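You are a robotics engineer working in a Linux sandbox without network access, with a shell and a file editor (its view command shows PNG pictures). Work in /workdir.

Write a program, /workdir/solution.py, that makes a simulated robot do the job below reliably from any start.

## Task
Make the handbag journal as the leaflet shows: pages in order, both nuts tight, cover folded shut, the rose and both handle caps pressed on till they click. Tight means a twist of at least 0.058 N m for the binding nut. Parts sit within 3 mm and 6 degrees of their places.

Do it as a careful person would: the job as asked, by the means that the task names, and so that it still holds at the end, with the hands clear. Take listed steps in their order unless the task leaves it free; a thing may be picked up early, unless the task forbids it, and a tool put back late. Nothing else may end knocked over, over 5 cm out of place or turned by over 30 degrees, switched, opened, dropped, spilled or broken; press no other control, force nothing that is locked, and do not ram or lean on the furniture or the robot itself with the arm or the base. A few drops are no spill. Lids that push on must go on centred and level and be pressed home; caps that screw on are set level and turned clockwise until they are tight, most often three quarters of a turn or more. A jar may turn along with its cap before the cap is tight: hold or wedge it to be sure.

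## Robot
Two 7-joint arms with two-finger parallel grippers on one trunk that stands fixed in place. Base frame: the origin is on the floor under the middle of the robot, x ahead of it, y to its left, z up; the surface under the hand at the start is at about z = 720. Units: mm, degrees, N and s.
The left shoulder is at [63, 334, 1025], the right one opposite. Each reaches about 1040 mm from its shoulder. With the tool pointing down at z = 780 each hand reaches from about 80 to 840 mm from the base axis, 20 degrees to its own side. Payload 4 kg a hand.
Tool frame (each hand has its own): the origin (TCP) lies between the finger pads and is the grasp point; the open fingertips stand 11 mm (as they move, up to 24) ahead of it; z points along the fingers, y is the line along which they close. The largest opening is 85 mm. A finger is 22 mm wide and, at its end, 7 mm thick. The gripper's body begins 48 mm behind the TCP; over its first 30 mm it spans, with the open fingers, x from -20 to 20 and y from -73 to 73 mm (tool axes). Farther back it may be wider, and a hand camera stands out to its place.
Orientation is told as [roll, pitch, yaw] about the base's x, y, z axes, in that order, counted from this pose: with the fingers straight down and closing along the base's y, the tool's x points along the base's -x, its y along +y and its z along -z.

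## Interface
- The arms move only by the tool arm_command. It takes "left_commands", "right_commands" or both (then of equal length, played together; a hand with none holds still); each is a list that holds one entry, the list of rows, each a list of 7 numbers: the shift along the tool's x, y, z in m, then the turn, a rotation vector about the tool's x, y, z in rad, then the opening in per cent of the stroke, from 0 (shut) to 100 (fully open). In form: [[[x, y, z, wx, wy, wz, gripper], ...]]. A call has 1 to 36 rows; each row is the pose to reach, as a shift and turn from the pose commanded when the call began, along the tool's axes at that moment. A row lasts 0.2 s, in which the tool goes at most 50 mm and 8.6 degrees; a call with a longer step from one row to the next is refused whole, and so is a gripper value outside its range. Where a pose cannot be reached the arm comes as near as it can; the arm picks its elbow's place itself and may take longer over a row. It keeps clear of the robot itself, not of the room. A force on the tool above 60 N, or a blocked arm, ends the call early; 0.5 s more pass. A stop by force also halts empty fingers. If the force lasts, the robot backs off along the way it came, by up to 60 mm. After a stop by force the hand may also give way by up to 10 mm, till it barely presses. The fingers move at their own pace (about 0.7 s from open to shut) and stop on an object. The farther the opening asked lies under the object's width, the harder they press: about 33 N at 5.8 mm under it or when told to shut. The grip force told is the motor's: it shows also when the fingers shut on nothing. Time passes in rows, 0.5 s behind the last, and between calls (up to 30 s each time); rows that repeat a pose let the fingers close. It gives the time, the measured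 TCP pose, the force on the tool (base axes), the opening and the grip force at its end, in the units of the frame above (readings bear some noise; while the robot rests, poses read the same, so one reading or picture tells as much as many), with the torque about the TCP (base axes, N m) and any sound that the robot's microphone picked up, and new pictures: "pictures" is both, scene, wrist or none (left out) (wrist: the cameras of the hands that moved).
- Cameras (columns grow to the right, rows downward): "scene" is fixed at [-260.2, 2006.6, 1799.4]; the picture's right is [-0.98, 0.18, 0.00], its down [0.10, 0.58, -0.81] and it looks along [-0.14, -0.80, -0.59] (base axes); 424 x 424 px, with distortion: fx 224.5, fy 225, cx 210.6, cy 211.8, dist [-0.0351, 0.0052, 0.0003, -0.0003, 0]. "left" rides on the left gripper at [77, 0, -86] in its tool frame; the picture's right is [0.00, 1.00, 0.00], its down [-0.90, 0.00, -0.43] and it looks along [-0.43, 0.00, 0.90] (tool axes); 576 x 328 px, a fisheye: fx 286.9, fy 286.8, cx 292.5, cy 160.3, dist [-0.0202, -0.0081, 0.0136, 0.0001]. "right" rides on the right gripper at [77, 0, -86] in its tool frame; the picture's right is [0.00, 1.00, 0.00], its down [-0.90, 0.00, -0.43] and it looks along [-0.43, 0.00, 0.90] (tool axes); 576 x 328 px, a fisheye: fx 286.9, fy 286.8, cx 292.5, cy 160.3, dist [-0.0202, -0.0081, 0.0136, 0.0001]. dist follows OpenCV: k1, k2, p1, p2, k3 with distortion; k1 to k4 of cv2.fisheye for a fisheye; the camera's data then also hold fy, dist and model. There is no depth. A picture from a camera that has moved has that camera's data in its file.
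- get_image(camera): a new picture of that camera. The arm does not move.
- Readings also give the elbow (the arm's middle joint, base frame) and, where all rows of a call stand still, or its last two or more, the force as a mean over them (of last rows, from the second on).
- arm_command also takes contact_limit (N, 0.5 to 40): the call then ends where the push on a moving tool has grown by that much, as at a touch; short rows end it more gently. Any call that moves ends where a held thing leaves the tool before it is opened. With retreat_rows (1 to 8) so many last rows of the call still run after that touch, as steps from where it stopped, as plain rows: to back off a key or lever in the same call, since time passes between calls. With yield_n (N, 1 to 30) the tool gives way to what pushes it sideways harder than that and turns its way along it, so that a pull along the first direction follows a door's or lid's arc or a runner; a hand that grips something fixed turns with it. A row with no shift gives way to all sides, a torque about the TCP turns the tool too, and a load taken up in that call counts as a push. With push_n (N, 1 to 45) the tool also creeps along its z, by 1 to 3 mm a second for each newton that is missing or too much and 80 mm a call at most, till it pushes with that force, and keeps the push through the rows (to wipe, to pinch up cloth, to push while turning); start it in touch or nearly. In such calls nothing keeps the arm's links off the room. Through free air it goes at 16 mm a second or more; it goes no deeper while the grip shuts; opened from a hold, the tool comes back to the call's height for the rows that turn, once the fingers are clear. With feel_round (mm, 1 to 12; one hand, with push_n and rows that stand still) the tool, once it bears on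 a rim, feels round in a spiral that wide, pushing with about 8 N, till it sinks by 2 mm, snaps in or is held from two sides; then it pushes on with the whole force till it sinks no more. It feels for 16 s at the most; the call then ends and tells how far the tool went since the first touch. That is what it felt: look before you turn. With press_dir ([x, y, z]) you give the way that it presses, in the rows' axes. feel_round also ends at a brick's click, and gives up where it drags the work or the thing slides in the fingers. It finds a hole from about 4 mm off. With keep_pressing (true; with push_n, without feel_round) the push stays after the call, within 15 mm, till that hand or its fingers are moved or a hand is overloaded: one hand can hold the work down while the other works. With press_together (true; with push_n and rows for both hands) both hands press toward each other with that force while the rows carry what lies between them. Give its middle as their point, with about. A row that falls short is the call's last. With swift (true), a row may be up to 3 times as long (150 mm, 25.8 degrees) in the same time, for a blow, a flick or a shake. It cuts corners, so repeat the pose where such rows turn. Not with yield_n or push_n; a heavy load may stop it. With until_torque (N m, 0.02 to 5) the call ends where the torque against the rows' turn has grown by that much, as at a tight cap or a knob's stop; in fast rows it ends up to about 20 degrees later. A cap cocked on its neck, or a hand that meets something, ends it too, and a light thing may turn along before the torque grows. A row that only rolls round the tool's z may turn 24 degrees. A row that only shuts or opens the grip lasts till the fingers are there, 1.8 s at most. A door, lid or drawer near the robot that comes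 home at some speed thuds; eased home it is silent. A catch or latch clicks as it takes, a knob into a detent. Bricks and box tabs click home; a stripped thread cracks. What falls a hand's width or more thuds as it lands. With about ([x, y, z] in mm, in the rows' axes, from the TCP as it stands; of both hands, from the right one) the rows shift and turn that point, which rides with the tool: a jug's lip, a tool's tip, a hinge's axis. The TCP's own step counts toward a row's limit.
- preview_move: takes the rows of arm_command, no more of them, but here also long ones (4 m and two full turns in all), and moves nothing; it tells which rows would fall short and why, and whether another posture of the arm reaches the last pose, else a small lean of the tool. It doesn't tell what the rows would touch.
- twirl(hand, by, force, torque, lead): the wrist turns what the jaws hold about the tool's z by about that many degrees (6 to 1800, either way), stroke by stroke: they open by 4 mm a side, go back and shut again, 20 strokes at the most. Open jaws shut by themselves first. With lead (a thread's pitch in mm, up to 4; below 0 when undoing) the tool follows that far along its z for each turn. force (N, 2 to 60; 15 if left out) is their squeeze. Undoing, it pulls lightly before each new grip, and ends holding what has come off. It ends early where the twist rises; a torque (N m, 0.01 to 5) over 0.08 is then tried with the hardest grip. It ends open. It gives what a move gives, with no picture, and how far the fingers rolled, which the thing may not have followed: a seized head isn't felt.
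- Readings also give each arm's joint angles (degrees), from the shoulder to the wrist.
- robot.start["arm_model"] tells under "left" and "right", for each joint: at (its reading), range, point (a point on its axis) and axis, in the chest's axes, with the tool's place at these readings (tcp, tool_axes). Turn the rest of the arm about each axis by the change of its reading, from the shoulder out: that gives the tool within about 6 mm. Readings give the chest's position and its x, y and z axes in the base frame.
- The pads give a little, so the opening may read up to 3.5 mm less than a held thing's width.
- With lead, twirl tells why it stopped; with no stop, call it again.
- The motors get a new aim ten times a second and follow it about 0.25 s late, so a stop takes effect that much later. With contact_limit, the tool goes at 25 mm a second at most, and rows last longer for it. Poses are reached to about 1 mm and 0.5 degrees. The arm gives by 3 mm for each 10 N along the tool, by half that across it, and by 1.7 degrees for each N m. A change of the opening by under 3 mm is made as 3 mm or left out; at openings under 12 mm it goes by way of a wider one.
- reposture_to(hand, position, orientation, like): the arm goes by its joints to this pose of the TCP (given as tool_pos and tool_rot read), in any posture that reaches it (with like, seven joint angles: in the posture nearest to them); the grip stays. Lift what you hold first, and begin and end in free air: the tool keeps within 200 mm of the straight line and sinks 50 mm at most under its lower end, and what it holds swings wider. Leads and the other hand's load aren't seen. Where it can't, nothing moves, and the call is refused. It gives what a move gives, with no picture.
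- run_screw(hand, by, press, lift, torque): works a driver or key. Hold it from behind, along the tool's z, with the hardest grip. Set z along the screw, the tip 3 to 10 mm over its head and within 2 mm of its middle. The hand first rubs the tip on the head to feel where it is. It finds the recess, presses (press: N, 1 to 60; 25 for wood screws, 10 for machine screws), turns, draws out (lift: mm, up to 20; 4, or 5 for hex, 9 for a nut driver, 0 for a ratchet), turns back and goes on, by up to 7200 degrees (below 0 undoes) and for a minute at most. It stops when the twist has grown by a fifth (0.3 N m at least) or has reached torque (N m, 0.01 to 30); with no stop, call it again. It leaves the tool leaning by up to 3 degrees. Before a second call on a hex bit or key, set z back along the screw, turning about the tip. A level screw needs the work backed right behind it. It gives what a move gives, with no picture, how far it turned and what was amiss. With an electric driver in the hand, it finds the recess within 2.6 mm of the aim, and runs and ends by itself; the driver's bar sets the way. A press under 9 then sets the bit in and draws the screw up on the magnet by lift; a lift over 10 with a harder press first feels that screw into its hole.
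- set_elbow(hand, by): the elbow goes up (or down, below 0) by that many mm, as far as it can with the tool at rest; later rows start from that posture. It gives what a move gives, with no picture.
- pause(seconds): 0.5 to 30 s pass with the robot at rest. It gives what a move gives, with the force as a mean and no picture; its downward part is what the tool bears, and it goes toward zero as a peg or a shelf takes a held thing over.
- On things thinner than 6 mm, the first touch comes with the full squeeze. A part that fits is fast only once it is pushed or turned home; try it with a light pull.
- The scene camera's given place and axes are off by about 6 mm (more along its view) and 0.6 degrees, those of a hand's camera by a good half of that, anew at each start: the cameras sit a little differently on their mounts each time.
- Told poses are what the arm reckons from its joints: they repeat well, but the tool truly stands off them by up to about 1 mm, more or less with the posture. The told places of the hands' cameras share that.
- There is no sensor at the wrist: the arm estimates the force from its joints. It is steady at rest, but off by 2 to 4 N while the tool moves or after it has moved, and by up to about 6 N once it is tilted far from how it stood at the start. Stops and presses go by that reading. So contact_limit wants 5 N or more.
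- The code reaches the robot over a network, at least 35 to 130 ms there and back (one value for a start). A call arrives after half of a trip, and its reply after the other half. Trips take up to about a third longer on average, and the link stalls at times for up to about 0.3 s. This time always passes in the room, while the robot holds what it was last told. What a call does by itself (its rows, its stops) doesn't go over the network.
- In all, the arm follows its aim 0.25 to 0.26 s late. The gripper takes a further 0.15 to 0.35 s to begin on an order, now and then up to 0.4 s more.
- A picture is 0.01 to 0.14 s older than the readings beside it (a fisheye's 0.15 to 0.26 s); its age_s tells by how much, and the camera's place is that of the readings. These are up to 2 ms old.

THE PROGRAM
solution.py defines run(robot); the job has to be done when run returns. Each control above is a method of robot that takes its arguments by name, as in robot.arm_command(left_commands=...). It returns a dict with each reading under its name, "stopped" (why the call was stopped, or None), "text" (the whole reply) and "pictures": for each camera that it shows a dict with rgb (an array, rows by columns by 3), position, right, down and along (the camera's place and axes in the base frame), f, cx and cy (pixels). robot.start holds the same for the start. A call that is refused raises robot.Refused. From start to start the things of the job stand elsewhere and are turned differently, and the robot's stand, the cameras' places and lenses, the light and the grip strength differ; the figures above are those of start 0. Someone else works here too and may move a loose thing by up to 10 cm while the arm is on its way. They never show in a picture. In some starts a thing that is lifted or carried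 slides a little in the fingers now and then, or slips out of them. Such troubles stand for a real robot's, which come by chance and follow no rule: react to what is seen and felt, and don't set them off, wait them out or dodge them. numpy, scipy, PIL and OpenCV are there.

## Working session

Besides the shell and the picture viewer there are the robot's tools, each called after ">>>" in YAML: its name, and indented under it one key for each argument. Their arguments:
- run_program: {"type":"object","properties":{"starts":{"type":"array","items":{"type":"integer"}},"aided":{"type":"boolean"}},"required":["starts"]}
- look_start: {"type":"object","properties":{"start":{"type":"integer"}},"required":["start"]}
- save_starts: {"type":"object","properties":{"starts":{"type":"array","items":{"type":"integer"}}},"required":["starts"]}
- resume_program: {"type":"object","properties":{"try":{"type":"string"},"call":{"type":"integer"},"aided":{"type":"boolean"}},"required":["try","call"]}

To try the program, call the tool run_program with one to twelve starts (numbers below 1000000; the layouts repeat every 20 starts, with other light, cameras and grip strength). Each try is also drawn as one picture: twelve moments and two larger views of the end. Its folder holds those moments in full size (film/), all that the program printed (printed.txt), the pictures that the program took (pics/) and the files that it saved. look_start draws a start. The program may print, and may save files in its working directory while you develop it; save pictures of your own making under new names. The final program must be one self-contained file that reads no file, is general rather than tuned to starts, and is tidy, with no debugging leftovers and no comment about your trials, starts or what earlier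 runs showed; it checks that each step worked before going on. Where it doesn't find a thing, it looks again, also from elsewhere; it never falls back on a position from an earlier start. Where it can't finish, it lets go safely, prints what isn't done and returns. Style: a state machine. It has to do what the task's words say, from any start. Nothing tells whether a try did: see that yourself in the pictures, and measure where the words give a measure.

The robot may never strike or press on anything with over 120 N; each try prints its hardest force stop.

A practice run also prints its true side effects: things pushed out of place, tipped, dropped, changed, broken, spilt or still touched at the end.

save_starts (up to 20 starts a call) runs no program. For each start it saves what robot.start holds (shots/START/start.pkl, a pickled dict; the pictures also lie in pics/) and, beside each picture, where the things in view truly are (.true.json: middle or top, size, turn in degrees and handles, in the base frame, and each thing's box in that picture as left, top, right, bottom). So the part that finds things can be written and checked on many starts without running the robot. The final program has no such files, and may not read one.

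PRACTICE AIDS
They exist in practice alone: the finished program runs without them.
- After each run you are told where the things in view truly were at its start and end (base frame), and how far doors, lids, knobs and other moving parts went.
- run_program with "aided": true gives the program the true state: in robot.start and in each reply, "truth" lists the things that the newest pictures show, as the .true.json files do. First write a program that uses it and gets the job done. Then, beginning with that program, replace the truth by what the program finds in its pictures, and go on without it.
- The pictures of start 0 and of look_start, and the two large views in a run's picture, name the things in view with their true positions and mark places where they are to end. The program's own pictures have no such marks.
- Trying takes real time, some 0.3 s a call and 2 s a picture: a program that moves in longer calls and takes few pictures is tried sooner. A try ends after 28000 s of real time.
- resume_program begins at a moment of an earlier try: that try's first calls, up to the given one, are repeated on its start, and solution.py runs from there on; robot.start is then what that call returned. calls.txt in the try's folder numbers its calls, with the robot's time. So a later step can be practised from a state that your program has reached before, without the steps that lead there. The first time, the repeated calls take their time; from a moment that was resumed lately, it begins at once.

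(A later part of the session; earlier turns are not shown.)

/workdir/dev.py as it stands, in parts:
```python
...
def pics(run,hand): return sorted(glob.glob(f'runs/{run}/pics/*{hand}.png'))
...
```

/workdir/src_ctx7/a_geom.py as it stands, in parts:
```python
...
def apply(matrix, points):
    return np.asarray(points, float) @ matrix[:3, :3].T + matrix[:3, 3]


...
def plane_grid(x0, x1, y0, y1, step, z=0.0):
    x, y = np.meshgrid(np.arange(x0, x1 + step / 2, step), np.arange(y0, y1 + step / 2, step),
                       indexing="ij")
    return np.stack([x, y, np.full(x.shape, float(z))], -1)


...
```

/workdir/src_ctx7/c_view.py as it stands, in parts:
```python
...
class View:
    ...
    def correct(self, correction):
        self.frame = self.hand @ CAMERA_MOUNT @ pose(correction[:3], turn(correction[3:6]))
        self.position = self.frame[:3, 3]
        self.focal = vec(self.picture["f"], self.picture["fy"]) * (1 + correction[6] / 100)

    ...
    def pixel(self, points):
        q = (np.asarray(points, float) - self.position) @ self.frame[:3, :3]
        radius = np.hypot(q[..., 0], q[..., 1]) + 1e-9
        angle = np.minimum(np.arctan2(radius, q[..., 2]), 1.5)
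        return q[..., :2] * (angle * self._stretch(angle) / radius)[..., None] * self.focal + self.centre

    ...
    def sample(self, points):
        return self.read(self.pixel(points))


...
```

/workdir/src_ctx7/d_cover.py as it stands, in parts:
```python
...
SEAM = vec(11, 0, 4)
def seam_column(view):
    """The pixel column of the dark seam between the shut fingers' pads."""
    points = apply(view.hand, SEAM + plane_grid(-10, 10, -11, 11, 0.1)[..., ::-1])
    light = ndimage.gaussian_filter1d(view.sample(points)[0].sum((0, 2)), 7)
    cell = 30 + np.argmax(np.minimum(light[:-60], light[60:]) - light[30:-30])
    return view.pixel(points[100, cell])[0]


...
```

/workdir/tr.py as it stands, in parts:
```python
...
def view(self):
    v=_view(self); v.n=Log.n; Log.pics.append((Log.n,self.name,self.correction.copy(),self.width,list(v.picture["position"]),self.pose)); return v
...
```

```bash
cd /workdir && cat src/g_bench.py
```

```text
# ---------------------------------------------------------------- finding and handling things

class State(Enum):
    SURVEY = "finding the cover and the pressing block"
    SEAT_COVER = "laying the cover on the block"
    CALIBRATE = "measuring the cameras against the cover"
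    STACK_PAGES = "stacking the pages"
    SET_NUTS = "setting the nuts on their posts"
    TIGHTEN_NUTS = "tightening the nuts"
    MAKE_ROOM = "making room to fold"
    FOLD_FRONT = "folding the front panel"
    FOLD_FLAP = "folding the flap"
    PRESS_ROSE = "pressing the rose on"
    LAY_HANDLE = "laying the handle on its pins"
    PRESS_CAPS = "pressing the caps on"
    CHECK = "checking the finished journal"
    DONE = "done"


ACROSS = (165.0, 180.0, 195.0)      # yaws at which the picture's long side lies along the bench
FLAP_V = 32.0                       # where along its width the flap is folded and held


class Bench:
    """What is known of the things on the bench, and the skills to find, take and press them."""

    def __init__(self, robot):
        self.robot = robot
        self.left, self.right = Arm(robot, "left"), Arm(robot, "right")
        self.block = self.cover = self.handle = self.handle_view = None
        self.calibrated = self.folded = self.clasped = False
        self.unchecked = False      # a part was carried toward its place, and may or may not be there
        self.pages = {}
        self.leads = {NUT: [], ROSE: [], CAP: []}

    def use(self, arm):
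        """Gets the other arm out of the way, unless it is holding the cover down."""
        other = self.right if arm is self.left else self.left
        if not other.pressing:
            other.park()
        return arm

    def on_cover(self, arm, point=(0, 0, 0)):
        """The cover's pose, shifted to a point of it, as an arm measures it."""
        return arm.bias @ self.cover @ pose(point)

    def seat(self):
        return self.block @ flat((SEAT_ON_BLOCK, 0, CARD))

    def sweep(self, side, near=None):
        """Points from over which the whole bench is seen: those nearest a point, or on one side, first."""
        columns = (320, 60) if self.right.pressing else (320, 30, -240)
        points = [self.block[:3, 3] + (x, side * y, BOARD_Z - BLOCK_Z) for y in columns for x in (-140, 20)]
        return points if near is None else sorted(points, key=lambda point: norm(point - near))

    # -- the cover

    def find_cover(self):
        """Looks for the open cover, at its last place first."""
        arm = self.use(self.left)
        points = [vec(x, y, BLOCK_Z) for x in (560, 400) for y in (100, 350, -150)]
        if self.cover is not None:
            points.insert(0, apply(self.cover, (20, 0, 0)))
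        for point in points:
            view = arm.look(point, 265, ACROSS)
            cover, score = spot_cover(view)
            if score > 0.38:
                cover = fit_cover([view], cover, ANY_WAY)
                if cover is not None:
                    self.cover = cover
                    return view
        raise Trouble("the cover was not found")

    def find_block(self, view):
        """Looks again from over where the block seems to be, till it is in the middle of the picture."""
        for point in (vec(*self.cover[:2, 3], BLOCK_Z) + (0, y, 0) for y in (-200, 200, 0)):
            for _ in range(3):
                block, score = spot_block(view, self.cover)
                if score < 0.3:
                    break
                if abs(block[1, 3] - view.position[1]) < 45 and score > 0.38:
                    self.block = block
                    self.left.fence = self.right.fence = block[0, 3] + 125
                    return
                view = self.left.look(block[:3, 3], 265, ACROSS)
            view = self.left.look(point, 265, ACROSS)
        raise Trouble("the pressing block was not found")

    def track(self, arm, view, reach=12):
        """Brings the cover's pose up to date from a close picture; tells whether that showed it."""
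        guess = self.on_cover(arm)
        cover = fit_bag(view, guess, self.clasped, reach) if self.folded else fit_cover([view], guess, ON_LEVEL)
        if cover is not None:
            self.cover = inverse(arm.bias) @ cover
        return cover is not None

    def look_at_cover(self, arm, point, height, yaws, aside=0.2):
        """A picture of a point of the cover, with its pose brought up to date; looks from higher up if need be."""
        for rise, reach in ((0, 12), (80, 110), (0, 12)):
            view = arm.look(self.on_cover(arm, point)[:3, 3], height + rise, yaws, aside)
            if self.track(arm, view, reach) and not rise:
                return view
        raise Trouble("the cover is not where it was", None if self.folded else State.SEAT_COVER)

    def bag_view(self):
        """A picture of the folded bag and its handle from above, with the bag's pose brought up to date."""
        return self.look_at_cover(self.use(self.right), HANDLE_SEAT[:3, 3], 175, [-90], aside=0.1)

    # -- pages and handle

    def find_pages(self, names):
        arm, finds = self.use(self.left), []
        row = [self.block[:3, 3] + (-165, y, 0) for y in (95, -95)]
        for point in row + self.sweep(1):
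            finds += [find for find in spot_pages(arm.look(point, 250, ACROSS))
                      if gap(find[1], self.on_cover(arm, (PAGE_SEAT, 0, 0)))[0] > 12]
            finds = distinct(finds, 25)
            if len(finds) >= len(names):
                self.pages = name_pages(finds, names)
                return
        raise Trouble("not all pages were found")

    def find_handle(self):
        arm = self.use(self.right)
        points = [self.block[:3, 3] + (20, y, 0) for y in (-300, -150)] + self.sweep(-1)
        if self.handle is not None:
            points.insert(0, apply(self.handle, HANDLE_MIDDLE))
        for point in points:
            view = self.handle_view = arm.look(point, 240, ACROSS)
            handle, score = spot_handle(view, lambda grid: under_cover(self.cover, grid) & (not self.folded))
            self.handle = fit_handle([view], handle) if score > 0.4 else None
            if self.handle is not None:
                return
        raise Trouble("the handle was not found")

    def take_handle(self, place):
        """Takes the handle near the apex of its arc, where the fingers have room and a place for it is in reach."""
        arm, doubt = self.right, 0 if self.calibrated else 9
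        grid, busy = clutter(self.handle_view, BLOCK_Z)
        options = []
        for run in BEAD_PITCH * np.arange(-5, 6):
            bead, along = bead_at(run)
            sunk = np.clip((BLOCK_Z + 2.5 - apply(self.handle, bead)[2]) / 2, 0, 1)
            for yaw in (0, 180):
                hold = pose(bead + UP * (finger_reach(2 * BEAD_RADIUS) - 5), tool(heading(along) + yaw))
                cost = arm.awkward(self.handle @ hold) + arm.awkward(place @ hold) + abs(run) / 5
                options.append((cost + sunk * self.fouling(grid, busy, BEAD_RADIUS, self.handle @ hold), hold))
        _, hold = min(options, key=lambda option: option[0])
        view = arm.shoot(raised(self.handle @ hold, 45), place @ hold, opening=28 + doubt)
        handle = fit_handle([view, self.handle_view] if self.calibrated else [view], self.handle)
        if handle is None:
            raise Trouble("the handle is not where it was")
        self.handle = handle
        arm.pick(handle, raised(handle @ hold, -doubt), 2 * BEAD_RADIUS, 0, clear=16 + 2 * doubt, slack=5 + 2 * doubt)

    def crowding(self, handle, height):
        """Whether the handle lies on the cover's seat, or higher than a height where the flap is hooked."""
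        u, v, z = apply(inverse(self.seat()) @ handle, BEADS[:, 0]).T
        return ((u > -165) & (u < 200) & (abs(v) < 78) | (u > -225) & (abs(v - FLAP_V) < 28) & (z > height)).any()

    def clear_handle(self, height):
        """Moves the handle away from the block if it is in the way; tells whether it was."""
        self.find_handle()
        if not self.crowding(self.handle, height):
            return False
        place = at_height(levelled(self.handle), BOARD_Z + BEAD_RADIUS)
        while self.crowding(moved(place, 12 * self.block[:3, 0]), -np.inf):
            place = moved(place, -5 * self.block[:3, 0])
        arm = self.right
        self.take_handle(place)
        arm.travel(arm.putting(at_height(place, BLOCK_Z + BEAD_RADIUS + 4)), height=790)
        arm.touch(arm.putting(at_height(place, BLOCK_Z + BEAD_RADIUS)))
        arm.release()
        self.handle = place
        return True

    # -- nuts, rose and caps

    def arm_for(self, kind):
        return self.use(self.right if kind is CAP else self.left)

    def loose(self, point, view=None):
        """Whether a loose part may lie at a point: not on the leaflet, nor at or behind a post or an eyelet."""
        fittings = apply(self.cover, POST_POINTS if self.folded else [*POST_POINTS, *EYELETS])
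        if view is not None:
            fittings = view.on_plane(view.pixel(fittings), point)
        return point[0] < self.block[0, 3] + 135 and np.linalg.norm((fittings - point)[:, :2], axis=1).min() > 9

    def note_leads(self, view, kind):
        leads = []
        for clue, spot in spot_parts(view, kind):
            if self.loose(spot[:3, 3], view):
                shape = locate([view], raised(spot, -kind.height / 2), kind.shape, 3)[1]
                leads.append((min(clue, 0.7) + shape - 0.4 * under_cover(self.cover, spot[:3, 3]), spot))
        self.leads[kind] = distinct(self.leads[kind] + leads, 12)

    def inspect(self, arm, kind, lead):
        """Looks closely at a lead from two sides; gives the part's pose and the pictures, or None."""
        views = [arm.look(lead[:3, 3], 150)]
        spots = [spot[:3, 3] for _, spot in spot_parts(views[0], kind) if norm((spot - lead)[:2, 3]) < 14]
        if not spots:
            self.note_leads(views[0], kind)
            return None
        views.append(arm.look(spots[0], 135, arm.yaw + vec(-120, -90, 90, 120), aside=0.5))
        part, score = fit_part(views, kind, spots[0])
        if tilt_of(part) > 10 and score > 0.2:
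            first = arm.yaw
            views += [arm.look(kind.middle(part), 125, [first + by], aside=0.6) for by in (-120, 120)]
            part, score = fit_part(views, kind, spots[0])
        if min(locate([view], part, kind.shape, 0.5)[1] for view in views[:2]) < 0.15:
            self.note_leads(views[-1], kind)
            return None
        likely = score > 0.33 and kind.suits(views[0], kind.middle(part)) and self.loose(part[:3, 3])
        return (part, views) if likely else None

    def find_part(self, kind):
        """Follows up the leads for a kind of part, sweeping the bench for more; the find stays the first lead."""
        arm, refuted = self.arm_for(kind), []
        last = self.leads[kind][0][1][:3, 3] if self.leads[kind] else None
        points = self.sweep(arm.side, last)
        for count, point in enumerate([None, *points]):
            if point is not None:
                self.note_leads(arm.look(point, 230, ACROSS), kind)
            least = 0.3 if count == len(points) else 1.05 if count < 3 else 0.95
            while self.leads[kind] and self.leads[kind][0][0] > least:
                lead = self.leads[kind].pop(0)[1]
                if len(refuted) > 15 or any(norm((lead - other)[:2, 3]) < 8 for other in refuted):
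                    continue
                found = self.inspect(arm, kind, lead)
                if found:
                    self.leads[kind].insert(0, (2.0, pose(kind.middle(found[0]))))
                    return found
                refuted.append(lead)
        raise Trouble(f"no loose {kind.name} was found")

    def take_part(self, arm, kind, part, views, grasp, *later):
        """Looks once more from just over a grasp, and takes the part."""
        view = arm.shoot(raised(grasp, 32), *later, opening=2 * kind.radius + 16)
        seen, score = locate([view], part, kind.shape, 3, 0.25)
        if score < 0.27:
            raise Trouble(f"the {kind.name} is not where it was")
        if gap(seen, part)[0] < 1.2:
            seen, _ = fit_edges([view, *views], seen, kind.shape, (3, 3, 2, 0, 0, 0), (0.8,))
        arm.pick(seen, moved(grasp, (seen - part)[:3, 3]), 2 * kind.radius, kind.squeeze,
                 clear=kind.height + 2, slack=3 if tilt_of(part) < 10 else 7)

    def restage(self, kind, part, views):
        """Sets a part down on a free spot nearby, turned as far toward upright as one grasp allows."""
        arm, tilt = self.arm_for(kind), tilt_of(part)
        middle, floor = kind.middle(part), kind.lowest(part)
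        grid, busy = clutter(views[0], floor)
        options = []
        for direction in [heading(part[:3, 2])] if 10 < tilt < 170 else ALL_YAWS:
            for camera, lean in ((camera, lean) for camera in (180, 0) for lean in (-20, -10, 0, 10, 20, 26)):
                tip = vec(*middle[:2], floor + 1 + 11 * np.sin(np.radians(abs(lean)))) - toward(direction) * lean / 10
                grasp = (pose(tip, tool(direction + camera, toward(direction + 90) * lean))
                         @ pose(-UP * finger_reach(2 * kind.radius)))
                by = min(tilt, lean + (42 if camera else 10))
                cost = arm.awkward(grasp) + self.fouling(grid, busy, kind.radius, grasp) + abs(lean - tilt / 4) / 4
                options.append((cost + 30 * (33 < tilt - by < 100), grasp, toward(direction + 90) * -by))
        _, grasp, righting = min(options, key=lambda option: option[0])
        stance = turn(righting) @ part[:3, :3]
        u, v, _ = np.moveaxis(apply(inverse(self.seat()), grid), -1, 0)
        cost = (ndimage.maximum_filter(blur(busy, 4), 35) + ((abs(u) < 230) & (abs(v) < 105))
                + np.linalg.norm(grid - middle, axis=2) / 300
                - np.linalg.norm(grid - arm.shoulder, axis=2).clip(0, 440) / 150)
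        spot = grid[np.unravel_index(cost.argmin(), cost.shape)]
        places = [pose(spot, turn(UP * yaw) @ stance) for yaw in ALL_YAWS]
        hold = inverse(part) @ grasp
        place = min(places, key=lambda place: arm.awkward(place @ hold) + self.cramped(arm, place, hold))
        place = raised(place, TABLE_Z - 1 - kind.lowest(place))
        self.take_part(arm, kind, part, views, grasp)
        arm.travel(arm.putting(raised(place, 20)), height=795)
        arm.touch(arm.putting(place))
        self.leads[kind][0] = (2.0, pose(kind.middle(arm.load())))
        arm.release(14)

    @staticmethod
    def cramped(arm, place, hold):
        """A cost for a wrist close to the shoulder, and for a part that could not be taken again in the same way."""
        wrist = apply(place @ hold, (0, 0, -310))
        again = pose(place[:3, 3], turn(swing(UP, place[:3, 2]) / 4) @ TOOL_DOWN)
        return max(0, 430 - norm(wrist - arm.shoulder)) / 5 + (tilt_of(place) > 40) * arm.strain(again)

    @staticmethod
    def fouling(grid, busy, radius, grasp):
        """A cost for whatever shows where the fingers would come down beside a thing of a radius."""
        centre = apply(grasp, UP * finger_reach(2 * radius))
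        along, across, _ = np.moveaxis(abs((grid - centre) @ turn(UP * heading(grasp[:3, 1]))), -1, 0)
        under = (across < 13) & (along > radius + 4) & (along < radius + 19)
        return 150 * busy[under].sum() / (under.sum() + 1)

    def holds(self, arm, kind, seats):
        """The ways (cost, place, hold) to hold a part at some seats, each a place on the cover, pitch and offset."""
        ways = [(abs(pitch) / 2, place, kind.hold(pitch, offset)) for place, pitch, offset in seats]
        return [(cost + arm.awkward(self.on_cover(arm) @ place @ hold), place, hold) for cost, place, hold in ways]

    def fetch(self, kind, seats):
        """Takes a loose part for the most convenient of some seats, and gives that seat's place on the cover."""
        for _ in range(5):
            part, views = self.find_part(kind)
            if tilt_of(part) < 10:
                break
            self.restage(kind, part, views)
        else:
            raise Trouble(f"the {kind.name} would not stand upright")
        arm = self.arm_for(kind)
        grid, busy = clutter(views[0], part[2, 3] + 3)
        turns = [flat(part[:3, 3], yaw) for yaw in ALL_YAWS]
        fouling = [self.fouling(grid, busy, kind.radius, turned @ kind.hold(0, 0)) for turned in turns]
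        options = [(cost + foul + arm.awkward(turned @ hold)
                    + abs(arm.winding(turned @ hold) - arm.winding(self.on_cover(arm) @ place @ hold)) / 60,
                    turned, hold, place)
                   for cost, place, hold in self.holds(arm, kind, seats) for turned, foul in zip(turns, fouling)]
        _, part, hold, place = min(options, key=lambda option: option[0])
        self.take_part(arm, kind, part, views, part @ hold)
        return place

    def bring(self, arm, kind, place, top, height):
        """Carries the held part, at a height, over the top of a post, and lowers it toward its place on the cover."""
        self.unchecked = True
        over = arm.putting(self.on_cover(arm) @ at_height(place, top + 35))
        view = arm.shoot(over, height=height)
        part = fit_held(view, kind, arm.load())
        if part is None or abs(np.dot((part - arm.load())[:3, 3], arm.pose[:3, 0])) > 1.5:
            raise Trouble(f"the {kind.name} has slid in the fingers")
        arm.held = inverse(arm.pose) @ part
        if not self.track(arm, view):
            self.look_at_cover(arm, place[:3, 3], 170, arm.yaw + vec(-30, 0, 30))
            arm.travel(over, height=height)
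        base = self.on_cover(arm) @ at_height(place, 0)
        arm.settle(arm.putting(raised(base, top + 5)), step=15)
        arm.touch(*(arm.putting(raised(base, z)) for z in (top + 2, place[2, 3] - 0.5)))
        if top - 2 < self.foot(arm) < top + 2:
            arm.push(9, feel_round=2.5)
            arm.push(3)
        if self.foot(arm) > top - 2:
            raise Trouble(f"the {kind.name} did not go on its post")
        self.leads[kind].pop(0)

    def foot(self, arm):
        """The held part's height over the back panel."""
        return (inverse(self.on_cover(arm)) @ arm.load())[2, 3]

    def press_on(self, kind, seats, top, height):
        """Sets a part on its post and presses till it clicks: in the fingers first, then from on top."""
        arm = self.arm_for(kind)
        arm.clicked = False
        if not self.unchecked:
            self.bring(arm, kind, self.fetch(kind, seats), top, height)
            arm.press_home((12, 19, 25))
            arm.release(6, rise=kind.height + 12)
        elif not self.right.pressing:
            self.bag_view()
        if not arm.clicked:
            _, place, hold = min(self.holds(arm, kind, seats), key=lambda option: option[0])
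            rise = (finger_reach(0) - apply(inverse(hold), UP * kind.height)[2]) / -hold[2, 2]
            tips = raised(self.on_cover(arm) @ place @ hold, rise)
            arm.travel(raised(tips, 14), height=height, opening=0)
            arm.settle(raised(tips, 10))
            arm.touch(raised(tips, 8), raised(tips, -6))
            self.unchecked = arm.pose[2, 3] > tips[2, 3] - 1
            if self.unchecked:
                arm.press_home((22, 30, 38, 45))
            arm.go(raised(arm.aim, 25), step=10)
        if not arm.clicked:
            raise Trouble(f"the {kind.name} did not click")
        self.unchecked = False

    # -- holding and folding the cover

    def finger(self, arm, u, v, z, width=0.0, outer=True, lean=49):
        """The leant hand whose lower finger has its tip's inner or outer corner at a point of the cover."""
        return (self.on_cover(arm, (u, v, z)) @ pose((0, 0, 0), tool(90, (0, arm.side * lean, 0)))
                @ pose((0, arm.side * (width / 2 + 4 * outer), -finger_reach(width))))

    def corner(self, arm):
        """Where on the cover the shut fingers' lower corner is."""
        return apply(inverse(self.on_cover(arm)) @ arm.pose, (0, -4 * arm.side, finger_reach(0)))

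    def hold_down(self, u, v):
        """Holds the open cover on the block with the right hand's shut fingers."""
        arm = self.right
        arm.travel(self.finger(arm, u, v, 12), height=790, opening=0)
        if not arm.touch(self.finger(arm, u, v, -4)) or abs(self.corner(arm)[2]) > 3:
            raise Trouble("the fingers did not come down on the cover")
        arm.hold(12)

    def lead_panel(self, arm, v, width, path):
        """Leads a panel along a path: the angles of its strip and of itself, and the finger's place on it."""
        strip = SPINE_WIDTH if arm.side > 0 else STRIP_WIDTH
        points = [vec(SPINE_HINGE, -CARD / 2, 0) + strip * toward(first) + run * toward(second)
                  + CARD / 2 * toward(second - 90) for first, second, run in path]
        arm.go(*(self.finger(arm, arm.side * u, v, z, width, outer=second > 130)
                 for (u, z, _), (_, second, _) in zip(points, path)), step=8, opening=width, loaded=True)

    def hook_panel(self, arm, v, width, end):
        """Gets the lower finger under the end of a panel that overhangs the block."""
        def at(depth, z):
            return self.finger(arm, end - arm.side * depth, v, z, width, outer=False)

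        arm.travel(at(-9, 20), opening=width)
        arm.settle(at(-9, -2.6), step=6)
        arm.go(at(3, -2.8), at(6, -2.3), at(9, 0), at(12, 4), step=2.5)

    def close_panel(self, arm, v, width, last, height, places):
        """Shuts the fingers over a panel, comes down on it from a height, and wipes along it through some places.

        The strip leans in too far as it is led; the wipe draws the panel back till its eyelet drops over the post.
        """
        for opening in np.linspace(width, 0, int(width / 25) + 2)[1:]:
            self.lead_panel(arm, v, opening, [last])
        arm.go(self.finger(arm, places[0], v, height), step=3)
        if not arm.touch(self.finger(arm, places[0], v, 19)):
            raise Trouble("the panel did not come along")
        arm.push(7, rows=3)
        arm.push(9, *((u - self.corner(arm)[0]) * self.cover[:3, 0] for u in places[1:]), rows=4)
```

```bash
cd /workdir && cat src/h_job.py; cat tr.py res.py opt.py mk.sh lg.sh
```

```text
# ---------------------------------------------------------------- the job

FRONT_RISE = ((5, 5, 86), (10, 10, 82), (20, 20, 74), (30, 30, 70), (45, 45, 67), (60, 60, 64), (75, 75, 61),
              (90, 90, 58), (95, 100, 54), (98, 110, 48), (101, 120, 41))
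FRONT_OVER = ((101, 130, 37), (101, 140, 34), (101, 149, 33))
FLAP_PATH = ((8, 9, 42), (16, 18, 41), (28, 31, 40), (42, 46, 39), (56, 62, 39), (70, 77, 38), (84, 92, 38),
             (93, 107, 38), (95, 120, 37), (95, 135, 37), (95, 147, 37))
STROKE_TURN, STROKES, TIGHT = 260.0, 6, 0.11
MOST_VISITS = 20


class Job(Bench):
    """One method for each state. It does one piece of work, checks it, and gives the next state."""

    def __init__(self, robot):
        super().__init__(robot)
        self.first_views = [self.left.view(), self.right.view()]
        self.missing_pages = list(PAGE_ORDER)
        self.bare_posts, self.loose_nuts, self.bare_pins = [0, 1], {}, [1, 0]

    def survey(self):
        cover, score = max(map(spot_cover, self.first_views), key=lambda find: find[1])
        if self.cover is None and score > 0.38:
            self.cover = cover
        self.right.straighten()
        self.right.park()
        self.left.straighten()
        self.find_block(self.find_cover())
        return State.SEAT_COVER

    def seat_cover(self):
        self.find_cover()
        offset = inverse(self.seat()) @ self.cover
        if abs(offset[0, 3]) < 15 and abs(offset[1, 3]) < 7 and abs(yaw_of(offset)) < 5 and tilt_of(offset) < 2:
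            self.cover = at_height(levelled(self.cover), BLOCK_Z + CARD)
            return State.CALIBRATE
        if self.clear_handle(np.inf):
            return State.SEAT_COVER
        arm = self.use(self.left)
        hold = pose(CLASP_POST + UP * (12 + finger_reach(5)), tool(0))
        by = 90 - yaw_of(self.cover) % 360
        midway = flat(self.seat()[:3, 3] - (35, 0, 0), yaw_of(self.cover) + by / 2)
        view = arm.shoot(raised(self.cover @ hold, 45), midway @ hold, self.seat() @ hold, opening=26)
        self.cover = fit_cover([view], self.cover, ANY_WAY)
        if self.cover is None:
            raise Trouble("the cover is not where it was")
        arm.pick(self.cover, self.cover @ hold, 5, 0, clear=28, slack=3)
        arm.go(arm.putting(at_height(self.cover, 765)), step=8)
        arm.go(*(arm.putting(at_height(place, 765)) for place in (midway, self.seat())), step=20)
        arm.go(arm.putting(raised(self.seat(), 15)), step=8, rest=3, pictures="wrist")
        held = fit_cover([arm.view()], arm.load(), ANY_WAY)
        if held is not None:
            arm.held = inverse(arm.pose) @ held
        arm.settle(arm.putting(raised(self.seat(), 8)), step=8)
        arm.touch(arm.putting(raised(self.seat(), -14)))
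        self.cover = self.seat()
        arm.release(14)
        return State.SEAT_COVER

    def calibrate(self):
        if not self.calibrated:
            covers = [self.calibrate_arm(self.use(arm)) for arm in (self.right, self.left)]
            self.cover, self.right.bias = covers[1], covers[0] @ inverse(covers[1])
            self.calibrated = True
            self.find_block(self.find_cover())
            return State.SEAT_COVER
        self.cover = at_height(self.cover, self.cover_z)
        return State.STACK_PAGES

    def calibrate_arm(self, arm):
        """Feels for the cover's height, then finds the camera's errors from six pictures; gives the cover's pose."""
        centre = apply(self.cover, (10, 0, 0))
        views = [arm.shoot(arm.eased(pose(centre + shift, tool(yaw)), centre), opening=STROKE) for shift, yaw in
                 (((0, 0, 170), -90), ((0, 70, 85), -90), ((0, -70, 85), -120), ((0, 0, 85), -180),
                  ((0, 0, 85), -260), ((-30, 30, 75), -240))]
        feeler = arm.eased(pose(centre + UP * finger_reach(0), tool(-180)), centre)
        shut = arm.shoot(raised(feeler, 12), height=800, opening=0)
        if not arm.touch(raised(feeler, -10)):
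            raise Trouble("the cover was not felt", State.SEAT_COVER)
        self.cover_z = apply(arm.pose, [(x, y, finger_reach(0)) for x in (-9, 9) for y in (-4, 4)])[:, 2].min()
        arm.go(raised(arm.aim, 50), step=15)
        found = calibrate(views, shut, at_height(self.cover, self.cover_z), arm.correction)
        if found is None:
            raise Trouble("the cover's print was not found in all pictures", State.SEAT_COVER)
        arm.correction = found[0]
        return levelled(found[1])

    def stack_pages(self):
        if not self.missing_pages:
            return State.SET_NUTS
        name, level = self.missing_pages[0], PAGE_THICK * (len(PAGE_ORDER) - len(self.missing_pages) + 1)
        if not self.unchecked:
            self.lay_page(name, level)
        yaw = self.left.yaw
        stacked = any(self.page_shows(level, yaw + turned) for turned in (0, -50))
        self.unchecked = False
        if not stacked:
            raise Trouble(f"the {name} page does not lie on the stack")
        self.missing_pages.pop(0)
        return State.STACK_PAGES

    def lay_page(self, name, level):
        """Takes a page by its long edges and threads it on the binding posts."""
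        arm = self.use(self.left)
        if name not in self.pages:
            self.find_pages(self.missing_pages)
        page = self.pages.pop(name)
        seat = self.on_cover(arm, (PAGE_SEAT, 0, level))
        hold = min((pose((0, 40 * end, finger_reach(PAGE_WIDTH) - 5), tool(90 * end)) for end in (1, -1)),
                   key=lambda hold: arm.awkward(page @ hold) + arm.awkward(seat @ hold))
        view = arm.shoot(raised(page @ hold, 40), seat @ hold, height=800, opening=PAGE_WIDTH + 12)
        page = fit_page(view, page, (30, 30, 8, 1, 1, 30))
        if page is None:
            raise Trouble(f"the {name} page is not where it was")
        page = levelled(page) if tilt_of(page) < 2.5 else page
        arm.pick(page, page @ hold, PAGE_WIDTH, PAGE_WIDTH - 2, clear=9, slack=4)
        self.unchecked = True
        over = BINDING_HEIGHT + PAGE_THICK - level
        view = arm.shoot(arm.putting(raised(seat, over + 8)), height=800)
        page = fit_page(view, arm.load(), (10, 10, 2, 2, 2, 5))
        if page is None:
            raise Trouble(f"the {name} page has slid in the fingers")
        arm.held = inverse(arm.pose) @ page
        if not self.track(arm, view):
            raise Trouble("the cover is not where it was", State.SEAT_COVER)
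        seat = self.on_cover(arm, (PAGE_SEAT, 0, level))
        arm.settle(arm.putting(raised(seat, over + 4)))
        arm.touch(*(arm.putting(raised(seat, height)) for height in (over + 1.5, 3)))
        if arm.load()[2, 3] > seat[2, 3] + 7:
            raise Trouble(f"the {name} page did not go over the posts")
        arm.release(rise=30)

    def page_shows(self, level, yaw):
        """Whether a picture with the hand at a yaw shows a page on the posts at a level."""
        view = self.look_at_cover(self.use(self.left), (PAGE_SEAT, 0, level), 135, [yaw], aside=0.25)
        seat = self.on_cover(self.left, (PAGE_SEAT, 0, level))
        page = fit_page(view, seat, (5, 5, 5, 1, 1, 5), reach=2)
        return page is not None and (abs(page - seat)[:3, 3] < (2.5, 2.5, PAGE_THICK / 2)).all()

    def nut_height(self, post):
        """The height of the nut on a binding post, or None if there is none."""
        arm = self.left
        view = self.look_at_cover(arm, BINDING_POSTS[post] + UP * NUT_LOOSE, 130, (-120, -90, -60), 0.6)
        return height_on_post(view, NUT, self.on_cover(arm, BINDING_POSTS[post])[:3, 3], np.arange(12, 25, 0.25))

    def set_nuts(self):
        if not self.bare_posts:
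            return State.TIGHTEN_NUTS
        arm, post = self.left, self.bare_posts[0]
        self.right.park()
        seats = [(flat(BINDING_POSTS[post] + UP * NUT_LOOSE, yaw), pitch, 0)
                 for yaw in (150, 180, 210) for pitch in range(-18, 19, 6)]
        if not self.unchecked:
            self.bring(arm, NUT, self.fetch(NUT, seats), BINDING_HEIGHT, 800)
            arm.release(rise=30)
        height = self.nut_height(post)
        self.unchecked = False
        if height is None or height > NUT_LOOSE + 2:
            raise Trouble("the nut does not sit on its post")
        self.loose_nuts[self.bare_posts.pop(0)] = 0
        return State.SET_NUTS

    def tighten_nuts(self):
        if not self.loose_nuts:
            return State.MAKE_ROOM
        arm, post = self.left, min(self.loose_nuts)
        if not self.right.pressing:
            self.hold_down(-68, 0)
        height = self.nut_height(post)
        if height is None:
            del self.loose_nuts[post]
            self.bare_posts.append(post)
            raise Trouble("a nut has come off its post", State.SET_NUTS)

        def grasp():
            foot = NUT_LOOSE - self.loose_nuts[post] * STROKE_TURN / 360 * NUT_PITCH
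            upright = self.on_cover(arm, BINDING_POSTS[post] + UP * foot) @ NUT.hold(0, 0)
            return pose(upright[:3, 3], tool(arm.bearing(upright) - 180 + STROKE_TURN / 2))

        arm.travel(raised(grasp(), 12), height=800, opening=22)
        arm.settle(grasp(), step=6)
        while self.loose_nuts[post] < STROKES:
            arm.grip(NUT.squeeze)
            if arm.width < NUT.squeeze + 0.5:
                raise Trouble("the fingers did not close on the nut")
            arm.go(raised(arm.aim, -1), loaded=True)
            stopped = arm.roll(-STROKE_TURN, loaded=True)
            self.loose_nuts[post] += 1
            arm.grip(22)
            if stopped or arm.roll(STROKE_TURN):
                raise Trouble("the wrist was stopped while it turned the nut")
            arm.settle(grasp())
        stops = 0
        for _ in range(4):
            arm.adopt(self.robot.twirl(hand=arm.name, by=720, force=15, lead=NUT_PITCH, torque=TIGHT))
            stops += "twist" in (arm.reply["stopped"] or "")
            if stops == 2:
                break
        arm.release(4, rise=30)
        height = self.nut_height(post)
        if stops < 2 or height is None or height > NUT_TIGHT + 1.5:
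            raise Trouble("the nut is not tight on the pages")
        del self.loose_nuts[post]
        return State.TIGHTEN_NUTS

    def make_room(self):
        """Sees to it that nothing is in the way of the folding fingers, and that the rose is ready to be taken."""
        self.right.park()
        part, views = self.find_part(ROSE)
        u, v, _ = apply(inverse(self.cover), part[:3, 3])
        if tilt_of(part) > 10 or u < 220 and abs(v) < 30 or under_cover(self.cover, part[:3, 3], 12):
            self.restage(ROSE, part, views)
            return State.MAKE_ROOM
        return State.MAKE_ROOM if self.clear_handle(2 - BEAD_RADIUS) else State.FOLD_FRONT

    def fold_front(self):
        self.right.park()
        arm = self.left
        if not self.folded:
            self.look_at_cover(arm, (0, 0, 0), 170, (-120, -90))
        arm.travel(self.finger(arm, 190, 0, 40, STROKE, outer=False))
        self.hold_down(-44, 25)
        self.folded = True
        self.hook_panel(arm, 0, STROKE, 175)
        self.lead_panel(arm, 0, STROKE, FRONT_RISE)
        self.hold_down(-75, 25)
        self.lead_panel(arm, 0, STROKE, FRONT_OVER)
        self.close_panel(arm, 0, STROKE, FRONT_OVER[-1], 40, (20, 34, 26))
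        if self.corner(arm)[2] > 27:
            raise Trouble("the front panel's eyelet did not go over the clasp post")
        arm.hold(14)
        return State.FOLD_FLAP

    def fold_flap(self):
        arm = self.right
        self.hook_panel(arm, FLAP_V, 56, -137)
        self.lead_panel(arm, FLAP_V, 56, FLAP_PATH)
        self.close_panel(arm, FLAP_V, 56, FLAP_PATH[-1], 44, (-14, -36, -33))
        arm.go(self.finger(arm, *self.corner(arm), lean=60), loaded=True, rest=2, pictures="wrist")
        if locate([arm.view()], self.on_cover(arm), lambda eye: PRESSED_FLAP, 8, 0.5, (-2, 0, 2))[1] < 0.25:
            raise Trouble("the flap does not lie shut over the clasp post")
        arm.hold(12)
        self.left.go(moved(self.left.aim, 25 * self.cover[:3, 0] + 25 * UP), step=5)
        self.left.pressing = False
        return State.PRESS_ROSE

    def press_rose(self):
        arm = self.left
        seats = [(flat(CLASP_POST + UP * ROSE_HOME, 180), pitch, 0) for pitch in (0, -6, -12, -18)]
        self.press_on(ROSE, seats, CLASP_HEIGHT, 820)
        self.clasped = True
        arm.park()
        self.right.go(moved(self.right.aim, 20 * UP - 25 * self.cover[:3, 0]), step=5)
        self.right.pressing = False
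        return State.LAY_HANDLE

    def lay_handle(self):
        arm = self.right
        view = self.bag_view()
        seat = self.on_cover(arm) @ HANDLE_SEAT
        handle = fit_handle([view], seat)
        if handle is not None and (abs(apply(handle - seat, HANDLE_ENDS)) < (3.5, 3.5, 11.5)).all():
            return State.PRESS_CAPS
        self.find_handle()
        self.take_handle(seat)
        view = arm.shoot(arm.putting(raised(seat, PIN_HEIGHT + 8)), height=800)
        handle = fit_handle([view], arm.load(), (5, 5, 2, 4, 4, 3))
        if handle is None:
            raise Trouble("the handle has slid in the fingers")
        arm.held = inverse(arm.pose) @ handle
        arm.settle(arm.putting(raised(seat, PIN_HEIGHT + 4)))
        arm.touch(*(arm.putting(raised(seat, height)) for height in (PIN_HEIGHT + 1.5, 1.5)))
        arm.release()
        self.handle = seat
        return State.LAY_HANDLE

    def press_caps(self):
        if not self.bare_pins:
            return State.CHECK
        pin = EAR_PINS[self.bare_pins[0]]
        outward = np.sign(pin[1]) * 105
        seats = [(flat(pin + UP * CAP_HOME, outward + 90 - 90 * way), way * pitch, way * min(4, 4 - pitch / 4))
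                 for way in (1, -1) for pitch in range(-12, 19, 6)]
        self.press_on(CAP, seats, PIN_HEIGHT, 805)
        self.bare_pins.pop(0)
        return State.PRESS_CAPS

    def check(self):
        """Looks whether the bag is still shut under its rose, and both caps are on their pins."""
        arm = self.right
        self.bag_view()
        for index, pin in enumerate(EAR_PINS):
            post = self.on_cover(arm, pin)[:3, 3]
            if height_on_post(arm.look(post, 135, [-270], aside=0.6), CAP, post, [CAP_HOME], 2.5) is None:
                self.bare_pins.append(index)
        if self.bare_pins:
            raise Trouble("a cap is not on its pin", State.PRESS_CAPS)
        return State.DONE

    def recover(self, everything=False):
        """Puts back what is held and lifts the hands clear; a hand that holds the cover down stays, till the end."""
        for arm in (self.left, self.right):
            arm.pressing &= not everything
            try:
                if not arm.pressing:
                    arm.withdraw()
            except (Trouble, self.robot.Refused):
                arm.held = None
                arm.grip(arm.width + 10)


def run(robot):
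    job, state, visits = Job(robot), State.SURVEY, Counter()
    while state is not State.DONE and visits[state] < MOST_VISITS:
        visits[state] += 1
        try:
            state = getattr(job, state.name.lower())()
        except (Trouble, robot.Refused, ValueError, cv2.error) as trouble:
            print(f"Trouble while {state.value}: {trouble}")
            job.recover()
            state = getattr(trouble, "back", None) or state
    job.recover(everything=True)
    job.left.park()
    job.right.park()
    if state is State.DONE:
        print("The journal is finished.")
    else:
        print("Not done:", ", ".join(later.value for later in list(State)[list(State).index(state):-1]))


import time, functools, pickle
T0=time.time()
np.set_printoptions(suppress=True,linewidth=200,precision=2)
def P(m): return None if m is None else (m[:3,3].round(1).tolist(),round(yaw_of(m),1),round(tilt_of(m),1))
def extra(r): return '|'.join(l for l in r['text'].split('\n') if l.strip() and not l.startswith(('left_','right_','time_s','chest','left joints','right joints','pictures','picture')))
class Log:
    f=open('log.txt','w'); t=0; n=0; pics=[]
def log(*a):
    print(f'[{Log.n} {Log.t:.0f}s]',*a,file=Log.f,flush=True)
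def S(x):
    if isinstance(x,np.ndarray): return P(x) if x.shape==(4,4) else x.astype(float).round(2).tolist() if x.size<12 else '..'
    if isinstance(x,(tuple,list)): return [S(y) for y in x[:6]]
    if isinstance(x,(float,np.floating)): return round(float(x),2)
    if isinstance(x,View): return f'V{getattr(x,"n","")}'
    if isinstance(x,(Kind,Arm)): return x.name
    if callable(x): return 'f'
    return x
def traced(name,nargs=0,depth=[0]):
    fn=globals()[name]
    @functools.wraps(fn)
    def w(*a,**k):
        depth[0]+=1
        try: r=fn(*a,**k)
        finally: depth[0]-=1
        if depth[0]==0 or name=='fit_edges' and Log.top: log('  ',name,*S(a[:nargs]),'->',S(r))
        return r
    globals()[name]=w
Log.top=False
for n,k in (('spot_cover',1),('spot_block',1),('fit_cover',2),('calibrate',0),('fit_page',2),('spot_pages',1),('spot_handle',1),('fit_handle',2),('fit_bag',2),('fit_part',3),('height_on_post',2),('locate',2),('fit_held',3),('fit_edges',1)): traced(n,k)
def method(cls,name,after=None):
    fn=getattr(cls,name)
    def w(self,*a,**k):
        r=fn(self,*a,**k)
        log('  ',getattr(self,'name',''),name,*S(a[:2]),'->',S(r),*(after(self,*a) if after else ()))
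        return r
    setattr(cls,name,w)
def st(a,*_): return P(a.pose),'w',a.width,'F',a.reply[a.name+'_wrist_force'],'q',[int(q) for q in a.joints]
for n in('touch','push','pick','grip','roll'): method(Arm,n,st)
for n in('foot','corner'): method(Bench,n)
_nl=Bench.note_leads
def note_leads(self,view,kind):
    global locate
    keep=locate; locate=locate.__wrapped__
    _nl(self,view,kind); locate=keep
    log('   leads',kind.name,S(view),[(round(float(q),2),int(p[0,3]),int(p[1,3])) for q,p in self.leads[kind][:6]])
Bench.note_leads=note_leads
_view=Arm.view
def view(self):
    v=_view(self); v.n=Log.n; Log.pics.append((Log.n,self.name,self.correction.copy(),self.width,list(v.picture["position"]),self.pose)); return v
Arm.view=view
class Spy:
    def __init__(self,robot): self.robot=robot; self.start=robot.start; self.Refused=robot.Refused
    def __getattr__(self,name):
        def call(**k):
            try: r=getattr(self.robot,name)(**k)
            except self.robot.Refused as e: log('REFUSED',name,e); raise
            Log.n+=1; Log.t=r.get('time_s',Log.t); e=extra(r)
            if e and 'changed by as much as was asked' not in e or 'sound' in e: log('   !',name,e[:330])
            return r
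        return call
def snapshot(job):
    d={k:v for k,v in job.__dict__.items() if k not in('robot','left','right','leads','first_views','handle_view')}
    d['leads']={k.name:v for k,v in job.leads.items()}
    for a in(job.left,job.right): d[a.name]={k:v for k,v in a.__dict__.items() if k not in('robot','reply')}
    return pickle.dumps(d)
STOP=None; SKIP=(); SNAPS={}
for s in list(State)[:-1]:
    def wrapstate(s,fn):
        def w(self):
            if STOP and list(State).index(s)>=list(State).index(State[STOP]): return State.DONE
            if s.name in SKIP: return list(State)[list(State).index(s)+1]
            print(f'{s.name[:9]}@{Log.n}',end=' '); log('==',s.name,'real',int(time.time()-T0))
            SNAPS[Log.n]=(s.name,snapshot(self)); pickle.dump({'snaps':SNAPS,'pics':Log.pics},open('snaps.pkl','wb'))
            try: return fn(self)
            except Exception as e: log('XX',type(e).__name__,e); raise
        return w
    setattr(Job,s.name.lower(),wrapstate(s,getattr(Job,s.name.lower())))
_run=run
def run(robot):
    try: _run(Spy(robot))
    finally:
        pickle.dump({'snaps':SNAPS,'pics':Log.pics},open('snaps.pkl','wb')); print('end',Log.n,Log.t,'real',int(time.time()-T0))

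RESUME=None
_init=Job.__init__
def init(self,robot):
    if RESUME is None: return _init(self,robot)
    class R0: start=pickle.load(open(f'/workdir/shots/{START%20}/start.pkl','rb'))
    _init(self,R0); self.robot=robot
    name,d=pickle.load(open(f'/workdir/runs/{RESUME[0]}/snaps.pkl','rb'))['snaps'][RESUME[1]]; Log.n=RESUME[1]
    for k,v in pickle.loads(d).items():
        if k in('left','right'):
            a=getattr(self,k); a.__dict__.update(v); a.robot=robot; a.read(robot.start)
        elif k=='leads': self.leads={kk:v[kk.name] for kk in (NUT,ROSE,CAP)}
        else: setattr(self,k,v)
    Job.survey=lambda self: State[name]
Job.__init__=init
class Quit(BaseException): pass
LIMIT={}; SEEN=Counter(); TMAX=1700
_rec=Job.recover
def recover(self,everything=False):
    if not everything:
        st=SNAPS[max(SNAPS)][0]; SEEN[st]+=1
        if SEEN[st]>=LIMIT.get(st,3) or Log.t>TMAX: peek(self,'quit'); raise Quit
    _rec(self,everything)
Job.recover=recover
def peek(job,tag):
    for h in('left','right'):
        try: cv2.imwrite(f'peek_{Log.n:03d}_{tag}_{h}.jpg',np.asarray(job.robot.get_image(camera=h)['pictures'][h]['rgb'],np.uint8)[...,::-1])
        except Exception as e: log('peek',e)
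def peeking(*names):
    for n in names:
        def mk(n,fn):
            def w(self,*a,**k):
                r=fn(self,*a,**k); log('  ',n,'done',st(self.left),st(self.right)); peek(self,n); return r
            return w
        setattr(Job,n,mk(n,getattr(Job,n)))
_run2=run
def run(robot):
    try: _run2(robot)
    except Quit: print('QUIT')

import os
START=int(os.getcwd().split('start')[-1].split('_')[0])
if START in (11,18): SKIP=("SET_NUTS","TIGHTEN_NUTS")
LIMIT={"FOLD_FRONT":2,"FOLD_FLAP":3,"CHECK":1}
peeking('close_panel')
#!/bin/bash
cat "$@" > solution.py
#!/bin/bash
# lg.sh run from to
awk -v a=$2 -v b=$3 '{n=substr($1,2)+0} n>=a && n<=b' runs/$1/log.txt | grep -v " pick \| foot " | sed -e 's/ q \[.*//' -e 's/-> None (/(/' -e 's/\], /] /g' -e 's/, /,/g' -e 's/  */ /g' | cut -c1-${4:-200}
```

```bash
cd /workdir && cat dev.py rl.py fake.py parts_db.py sub.py; nproc; ls runs
```

```text
import glob,json,time,sys
exec(''.join(open(f).read() for f in sorted(glob.glob('/workdir/src/[a-e]*.py'))))
np.set_printoptions(suppress=True,linewidth=200,precision=2)
import pickle,re,functools
def campose(d):
    l,_,r=np.linalg.svd([d["right"],d["down"],d["along"]]); return pose(d["position"],(l@r).T)
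@functools.lru_cache(None)
def offset(s,h):
    st=pickle.load(open(f'shots/{s}/start.pkl','rb'))
    return (campose(st['pictures'][h])@inverse(CAMERA_MOUNT))[:3,3]-st[h+'_tool_pos']
def load(f,corr=np.zeros(7),width=85.,hand=None):
    d=json.load(open(f[:-4]+'.json')); d['rgb']=cv2.imread(f)[...,::-1].copy()
    if hand is None:
        hand=campose(d)@inverse(CAMERA_MOUNT); m=re.search(r'(?:start|shots/)(\d+)',f)
        if m and int(m[1])<20: hand=moved(hand,-offset(int(m[1]),f[:-4].split('_')[-1]))
    return View(d,hand,width,corr)
def save(ims,cols=1,out='view/a.png',scale=1):
    ims=[np.clip(np.dstack([i]*3) if i.ndim==2 else i,0,255).astype(np.uint8) for i in ims]
    if scale!=1: ims=[cv2.resize(i,None,fx=scale,fy=scale,interpolation=cv2.INTER_CUBIC if scale>1 else cv2.INTER_AREA) for i in ims]
    h=max(i.shape[0] for i in ims); w=max(i.shape[1] for i in ims)
    M=np.zeros(((len(ims)+cols-1)//cols*h,cols*w,3),np.uint8)
    for k,i in enumerate(ims): M[k//cols*h:k//cols*h+i.shape[0],k%cols*w:k%cols*w+i.shape[1]]=i
    cv2.imwrite(out,M[...,::-1])
def P(m): return None if m is None else (m[:3,3].round(2).tolist(),round(yaw_of(m),2),round(tilt_of(m),2))
def overlay(v,*sets,scale=3,crop=None):
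    im=cv2.resize(np.clip(v.rgb,0,255).astype(np.uint8),None,fx=scale,fy=scale,interpolation=cv2.INTER_CUBIC)
    for pts,col in zip(sets,((255,0,0),(0,0,255),(0,200,0),(255,0,255),(0,255,255))):
        for q in v.pixel(np.asarray(pts).reshape(-1,3)): cv2.circle(im,tuple(int(round(x)) for x in (q+.5)*scale-.5),1,col,-1)
    if crop is not None: im=im[crop[1]*scale:crop[3]*scale,crop[0]*scale:crop[2]*scale]
    return im
def pics(run,hand): return sorted(glob.glob(f'runs/{run}/pics/*{hand}.png'))
def toolpose(v): return v.hand
from dev import *
import pickle
class Run:
    def __init__(s,name):
        s.dir=f'runs/{name}'; d=pickle.load(open(s.dir+'/snaps.pkl','rb')); s.snaps=d['snaps']; s.pics={}
        fs=glob.glob(s.dir+'/pics/*t.png'); ps=np.array([json.load(open(f[:-4]+'.json'))['position'] for f in fs]); ns=np.array([int(f.split('/')[-1].split('_')[0]) for f in fs])
        for n,h,c,w,*pos in d['pics']:
            s.pics[n]=(fs[np.argmin(np.linalg.norm(ps-pos[0],axis=1)+abs(ns-n)*1e-5)],c,w,*pos[1:])
    def __call__(s,n): return load(*s.pics[n])
    def snap(s,n): return pickle.loads(s.snaps[max(k for k in s.snaps if k<=n)][1])
def crop(v,point,*sets,r=40,scale=5):
    c=v.pixel(point).round().astype(int); c=np.clip(c,[r,r],[576-r,328-r])
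    return overlay(v,*sets,scale=scale,crop=(c[0]-r,c[1]-r,c[0]+r,c[1]+r))
def ol(v,shape,p): return apply(p,outline_of(shape,p,v)[:,0])
from rl import *
exec(''.join(open(f).read() for f in sorted(glob.glob('/workdir/src/[f-h]*.py'))))
class R0:
    def __init__(s,n): s.start=pickle.load(open(f'shots/{n%20}/start.pkl','rb'))
    class Refused(Exception): pass
def job_at(run,n):
    r=Run(run); d=r.snap(n); j=Job(R0(int(run.split('start')[1].split('_')[0])))
    for k,v in d.items():
        if k in('left','right'): getattr(j,k).__dict__.update(v)
        elif k=='leads': j.leads={kk:v[kk.name] for kk in (NUT,ROSE,CAP)}
        else: setattr(j,k,v)
    return r,j
from fake import *
import ast
KINDS={'nut':NUT,'rose':ROSE,'cap':CAP}
def cases(pattern):
    out=[]
    for d in sorted(glob.glob('runs/'+pattern)):
        name=d.split('/')[-1]
        if not os.path.exists(d+'/snaps.pkl'): continue
        rows={}
        for l in open(d+'/log.txt'):
            m=re.search(r"fit_part (\[.*?\]) (\w+) (\[.*?\]) -> (.*)",l)
            if m:
                ns=[int(v[1:]) for v in ast.literal_eval(m[1])]; res=ast.literal_eval(m[4])
                rows[ns[0]]=(name,m[2],ns,vec(*ast.literal_eval(m[3])),res)
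        out+=rows.values()
    return out
import os
@functools.lru_cache(None)
def run_of(name): return Run(name)
def sub(f,*pairs):
    s=open(f).read()
    for a,b in pairs:
        assert s.count(a)==1,(f,a,s.count(a))
        s=s.replace(a,b)
    open(f,'w').write(s)
2
002_start0
003_start0
003_start20
003_start3
003_start4
003_start6
004_start6
005_start6
006_start6
007_start6
008_start6
009_start6
010_start6
011_start6
012_start6
013_start6
014_start6
015_start6
016_start6
017_start6
018_start0
018_start1
018_start10
018_start11
018_start13
018_start15
018_start16
018_start18
019_start11
019_start16
019_start18
019_start6
020_start6
021_start13
021_start4
021_start6
022_start11
022_start13
022_start18
022_start6
023_start11
023_start16
023_start18
023_start6
023_start7
024_start0
024_start11
024_start13
024_start16
024_start18
024_start6
024_start7
025_start0
025_start11
025_start13
025_start14
025_start16
025_start18
025_start2
025_start5
026_start11
026_start18
026_start21
026_start23
026_start28
026_start29
026_start30
026_start32
026_start37
026_start39
```

```bash
cd /workdir && cat > t.py <<'E'
from parts_db import *
def seam2(view):
    points = apply(view.hand, SEAM + plane_grid(-18, 18, -11, 11, 0.1)[..., ::-1][:, :, :]) if False else apply(view.hand, SEAM + plane_grid(-10, 10, -18, 18, 0.1)[..., ::-1])
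    light = ndimage.gaussian_filter1d(view.sample(points)[0].sum((0, 2)), 7)/len(points)/3
    def at(k): return light[80+k:len(light)-80+k]
    pads=np.minimum(at(-30),at(30))
    score=2*pads-at(0)-np.maximum(at(-80),at(80))
    cell=80+np.argmax(score)
    return view.pixel(points[100, cell])[0], score.max(), light, (cell-180)/10
rows=[]
for d in sorted(glob.glob('runs/02[3456]*')):
    name=d.split('/')[-1]
    if not os.path.exists(d+'/snaps.pkl'): continue
    r=Run(name)
    for n,(f,c,w,*_) in sorted(r.pics.items()):
        if w<2 and n<70:
            v=r(n); v.correct(np.zeros(7)); a=seam_column(v); b,s,l,mm=seam2(v)
            rows.append((name,n,f[-8:-4],round(a,1),round(b,1),round(float(s)),mm))
for x in rows:
    if abs(x[3]-x[4])>0.3 or x[5]<25 or abs(x[6])>5: print(x)
print(len(rows), np.percentile([x[5] for x in rows],[0,10,50,100]), np.percentile([x[6] for x in rows],[0,10,50,90,100]))
E
python3 t.py
```

```text
('023_start6', 13, 'ight', np.float64(291.7), np.float64(292.0), 150, np.float64(-0.2))
('026_start23', 28, 'ight', np.float64(305.7), np.float64(305.7), 77, np.float64(5.1))
('026_start32', 14, 'ight', np.float64(308.0), np.float64(287.1), 64, np.float64(-2.1))
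('026_start32', 31, 'ight', np.float64(308.0), np.float64(287.3), 64, np.float64(-2.0))
('026_start32', 48, 'ight', np.float64(308.0), np.float64(286.8), 60, np.float64(-2.2))
62 [ 41.  68. 115. 163.] [-4.3  -3.39 -0.35  3.1   5.1 ]
```

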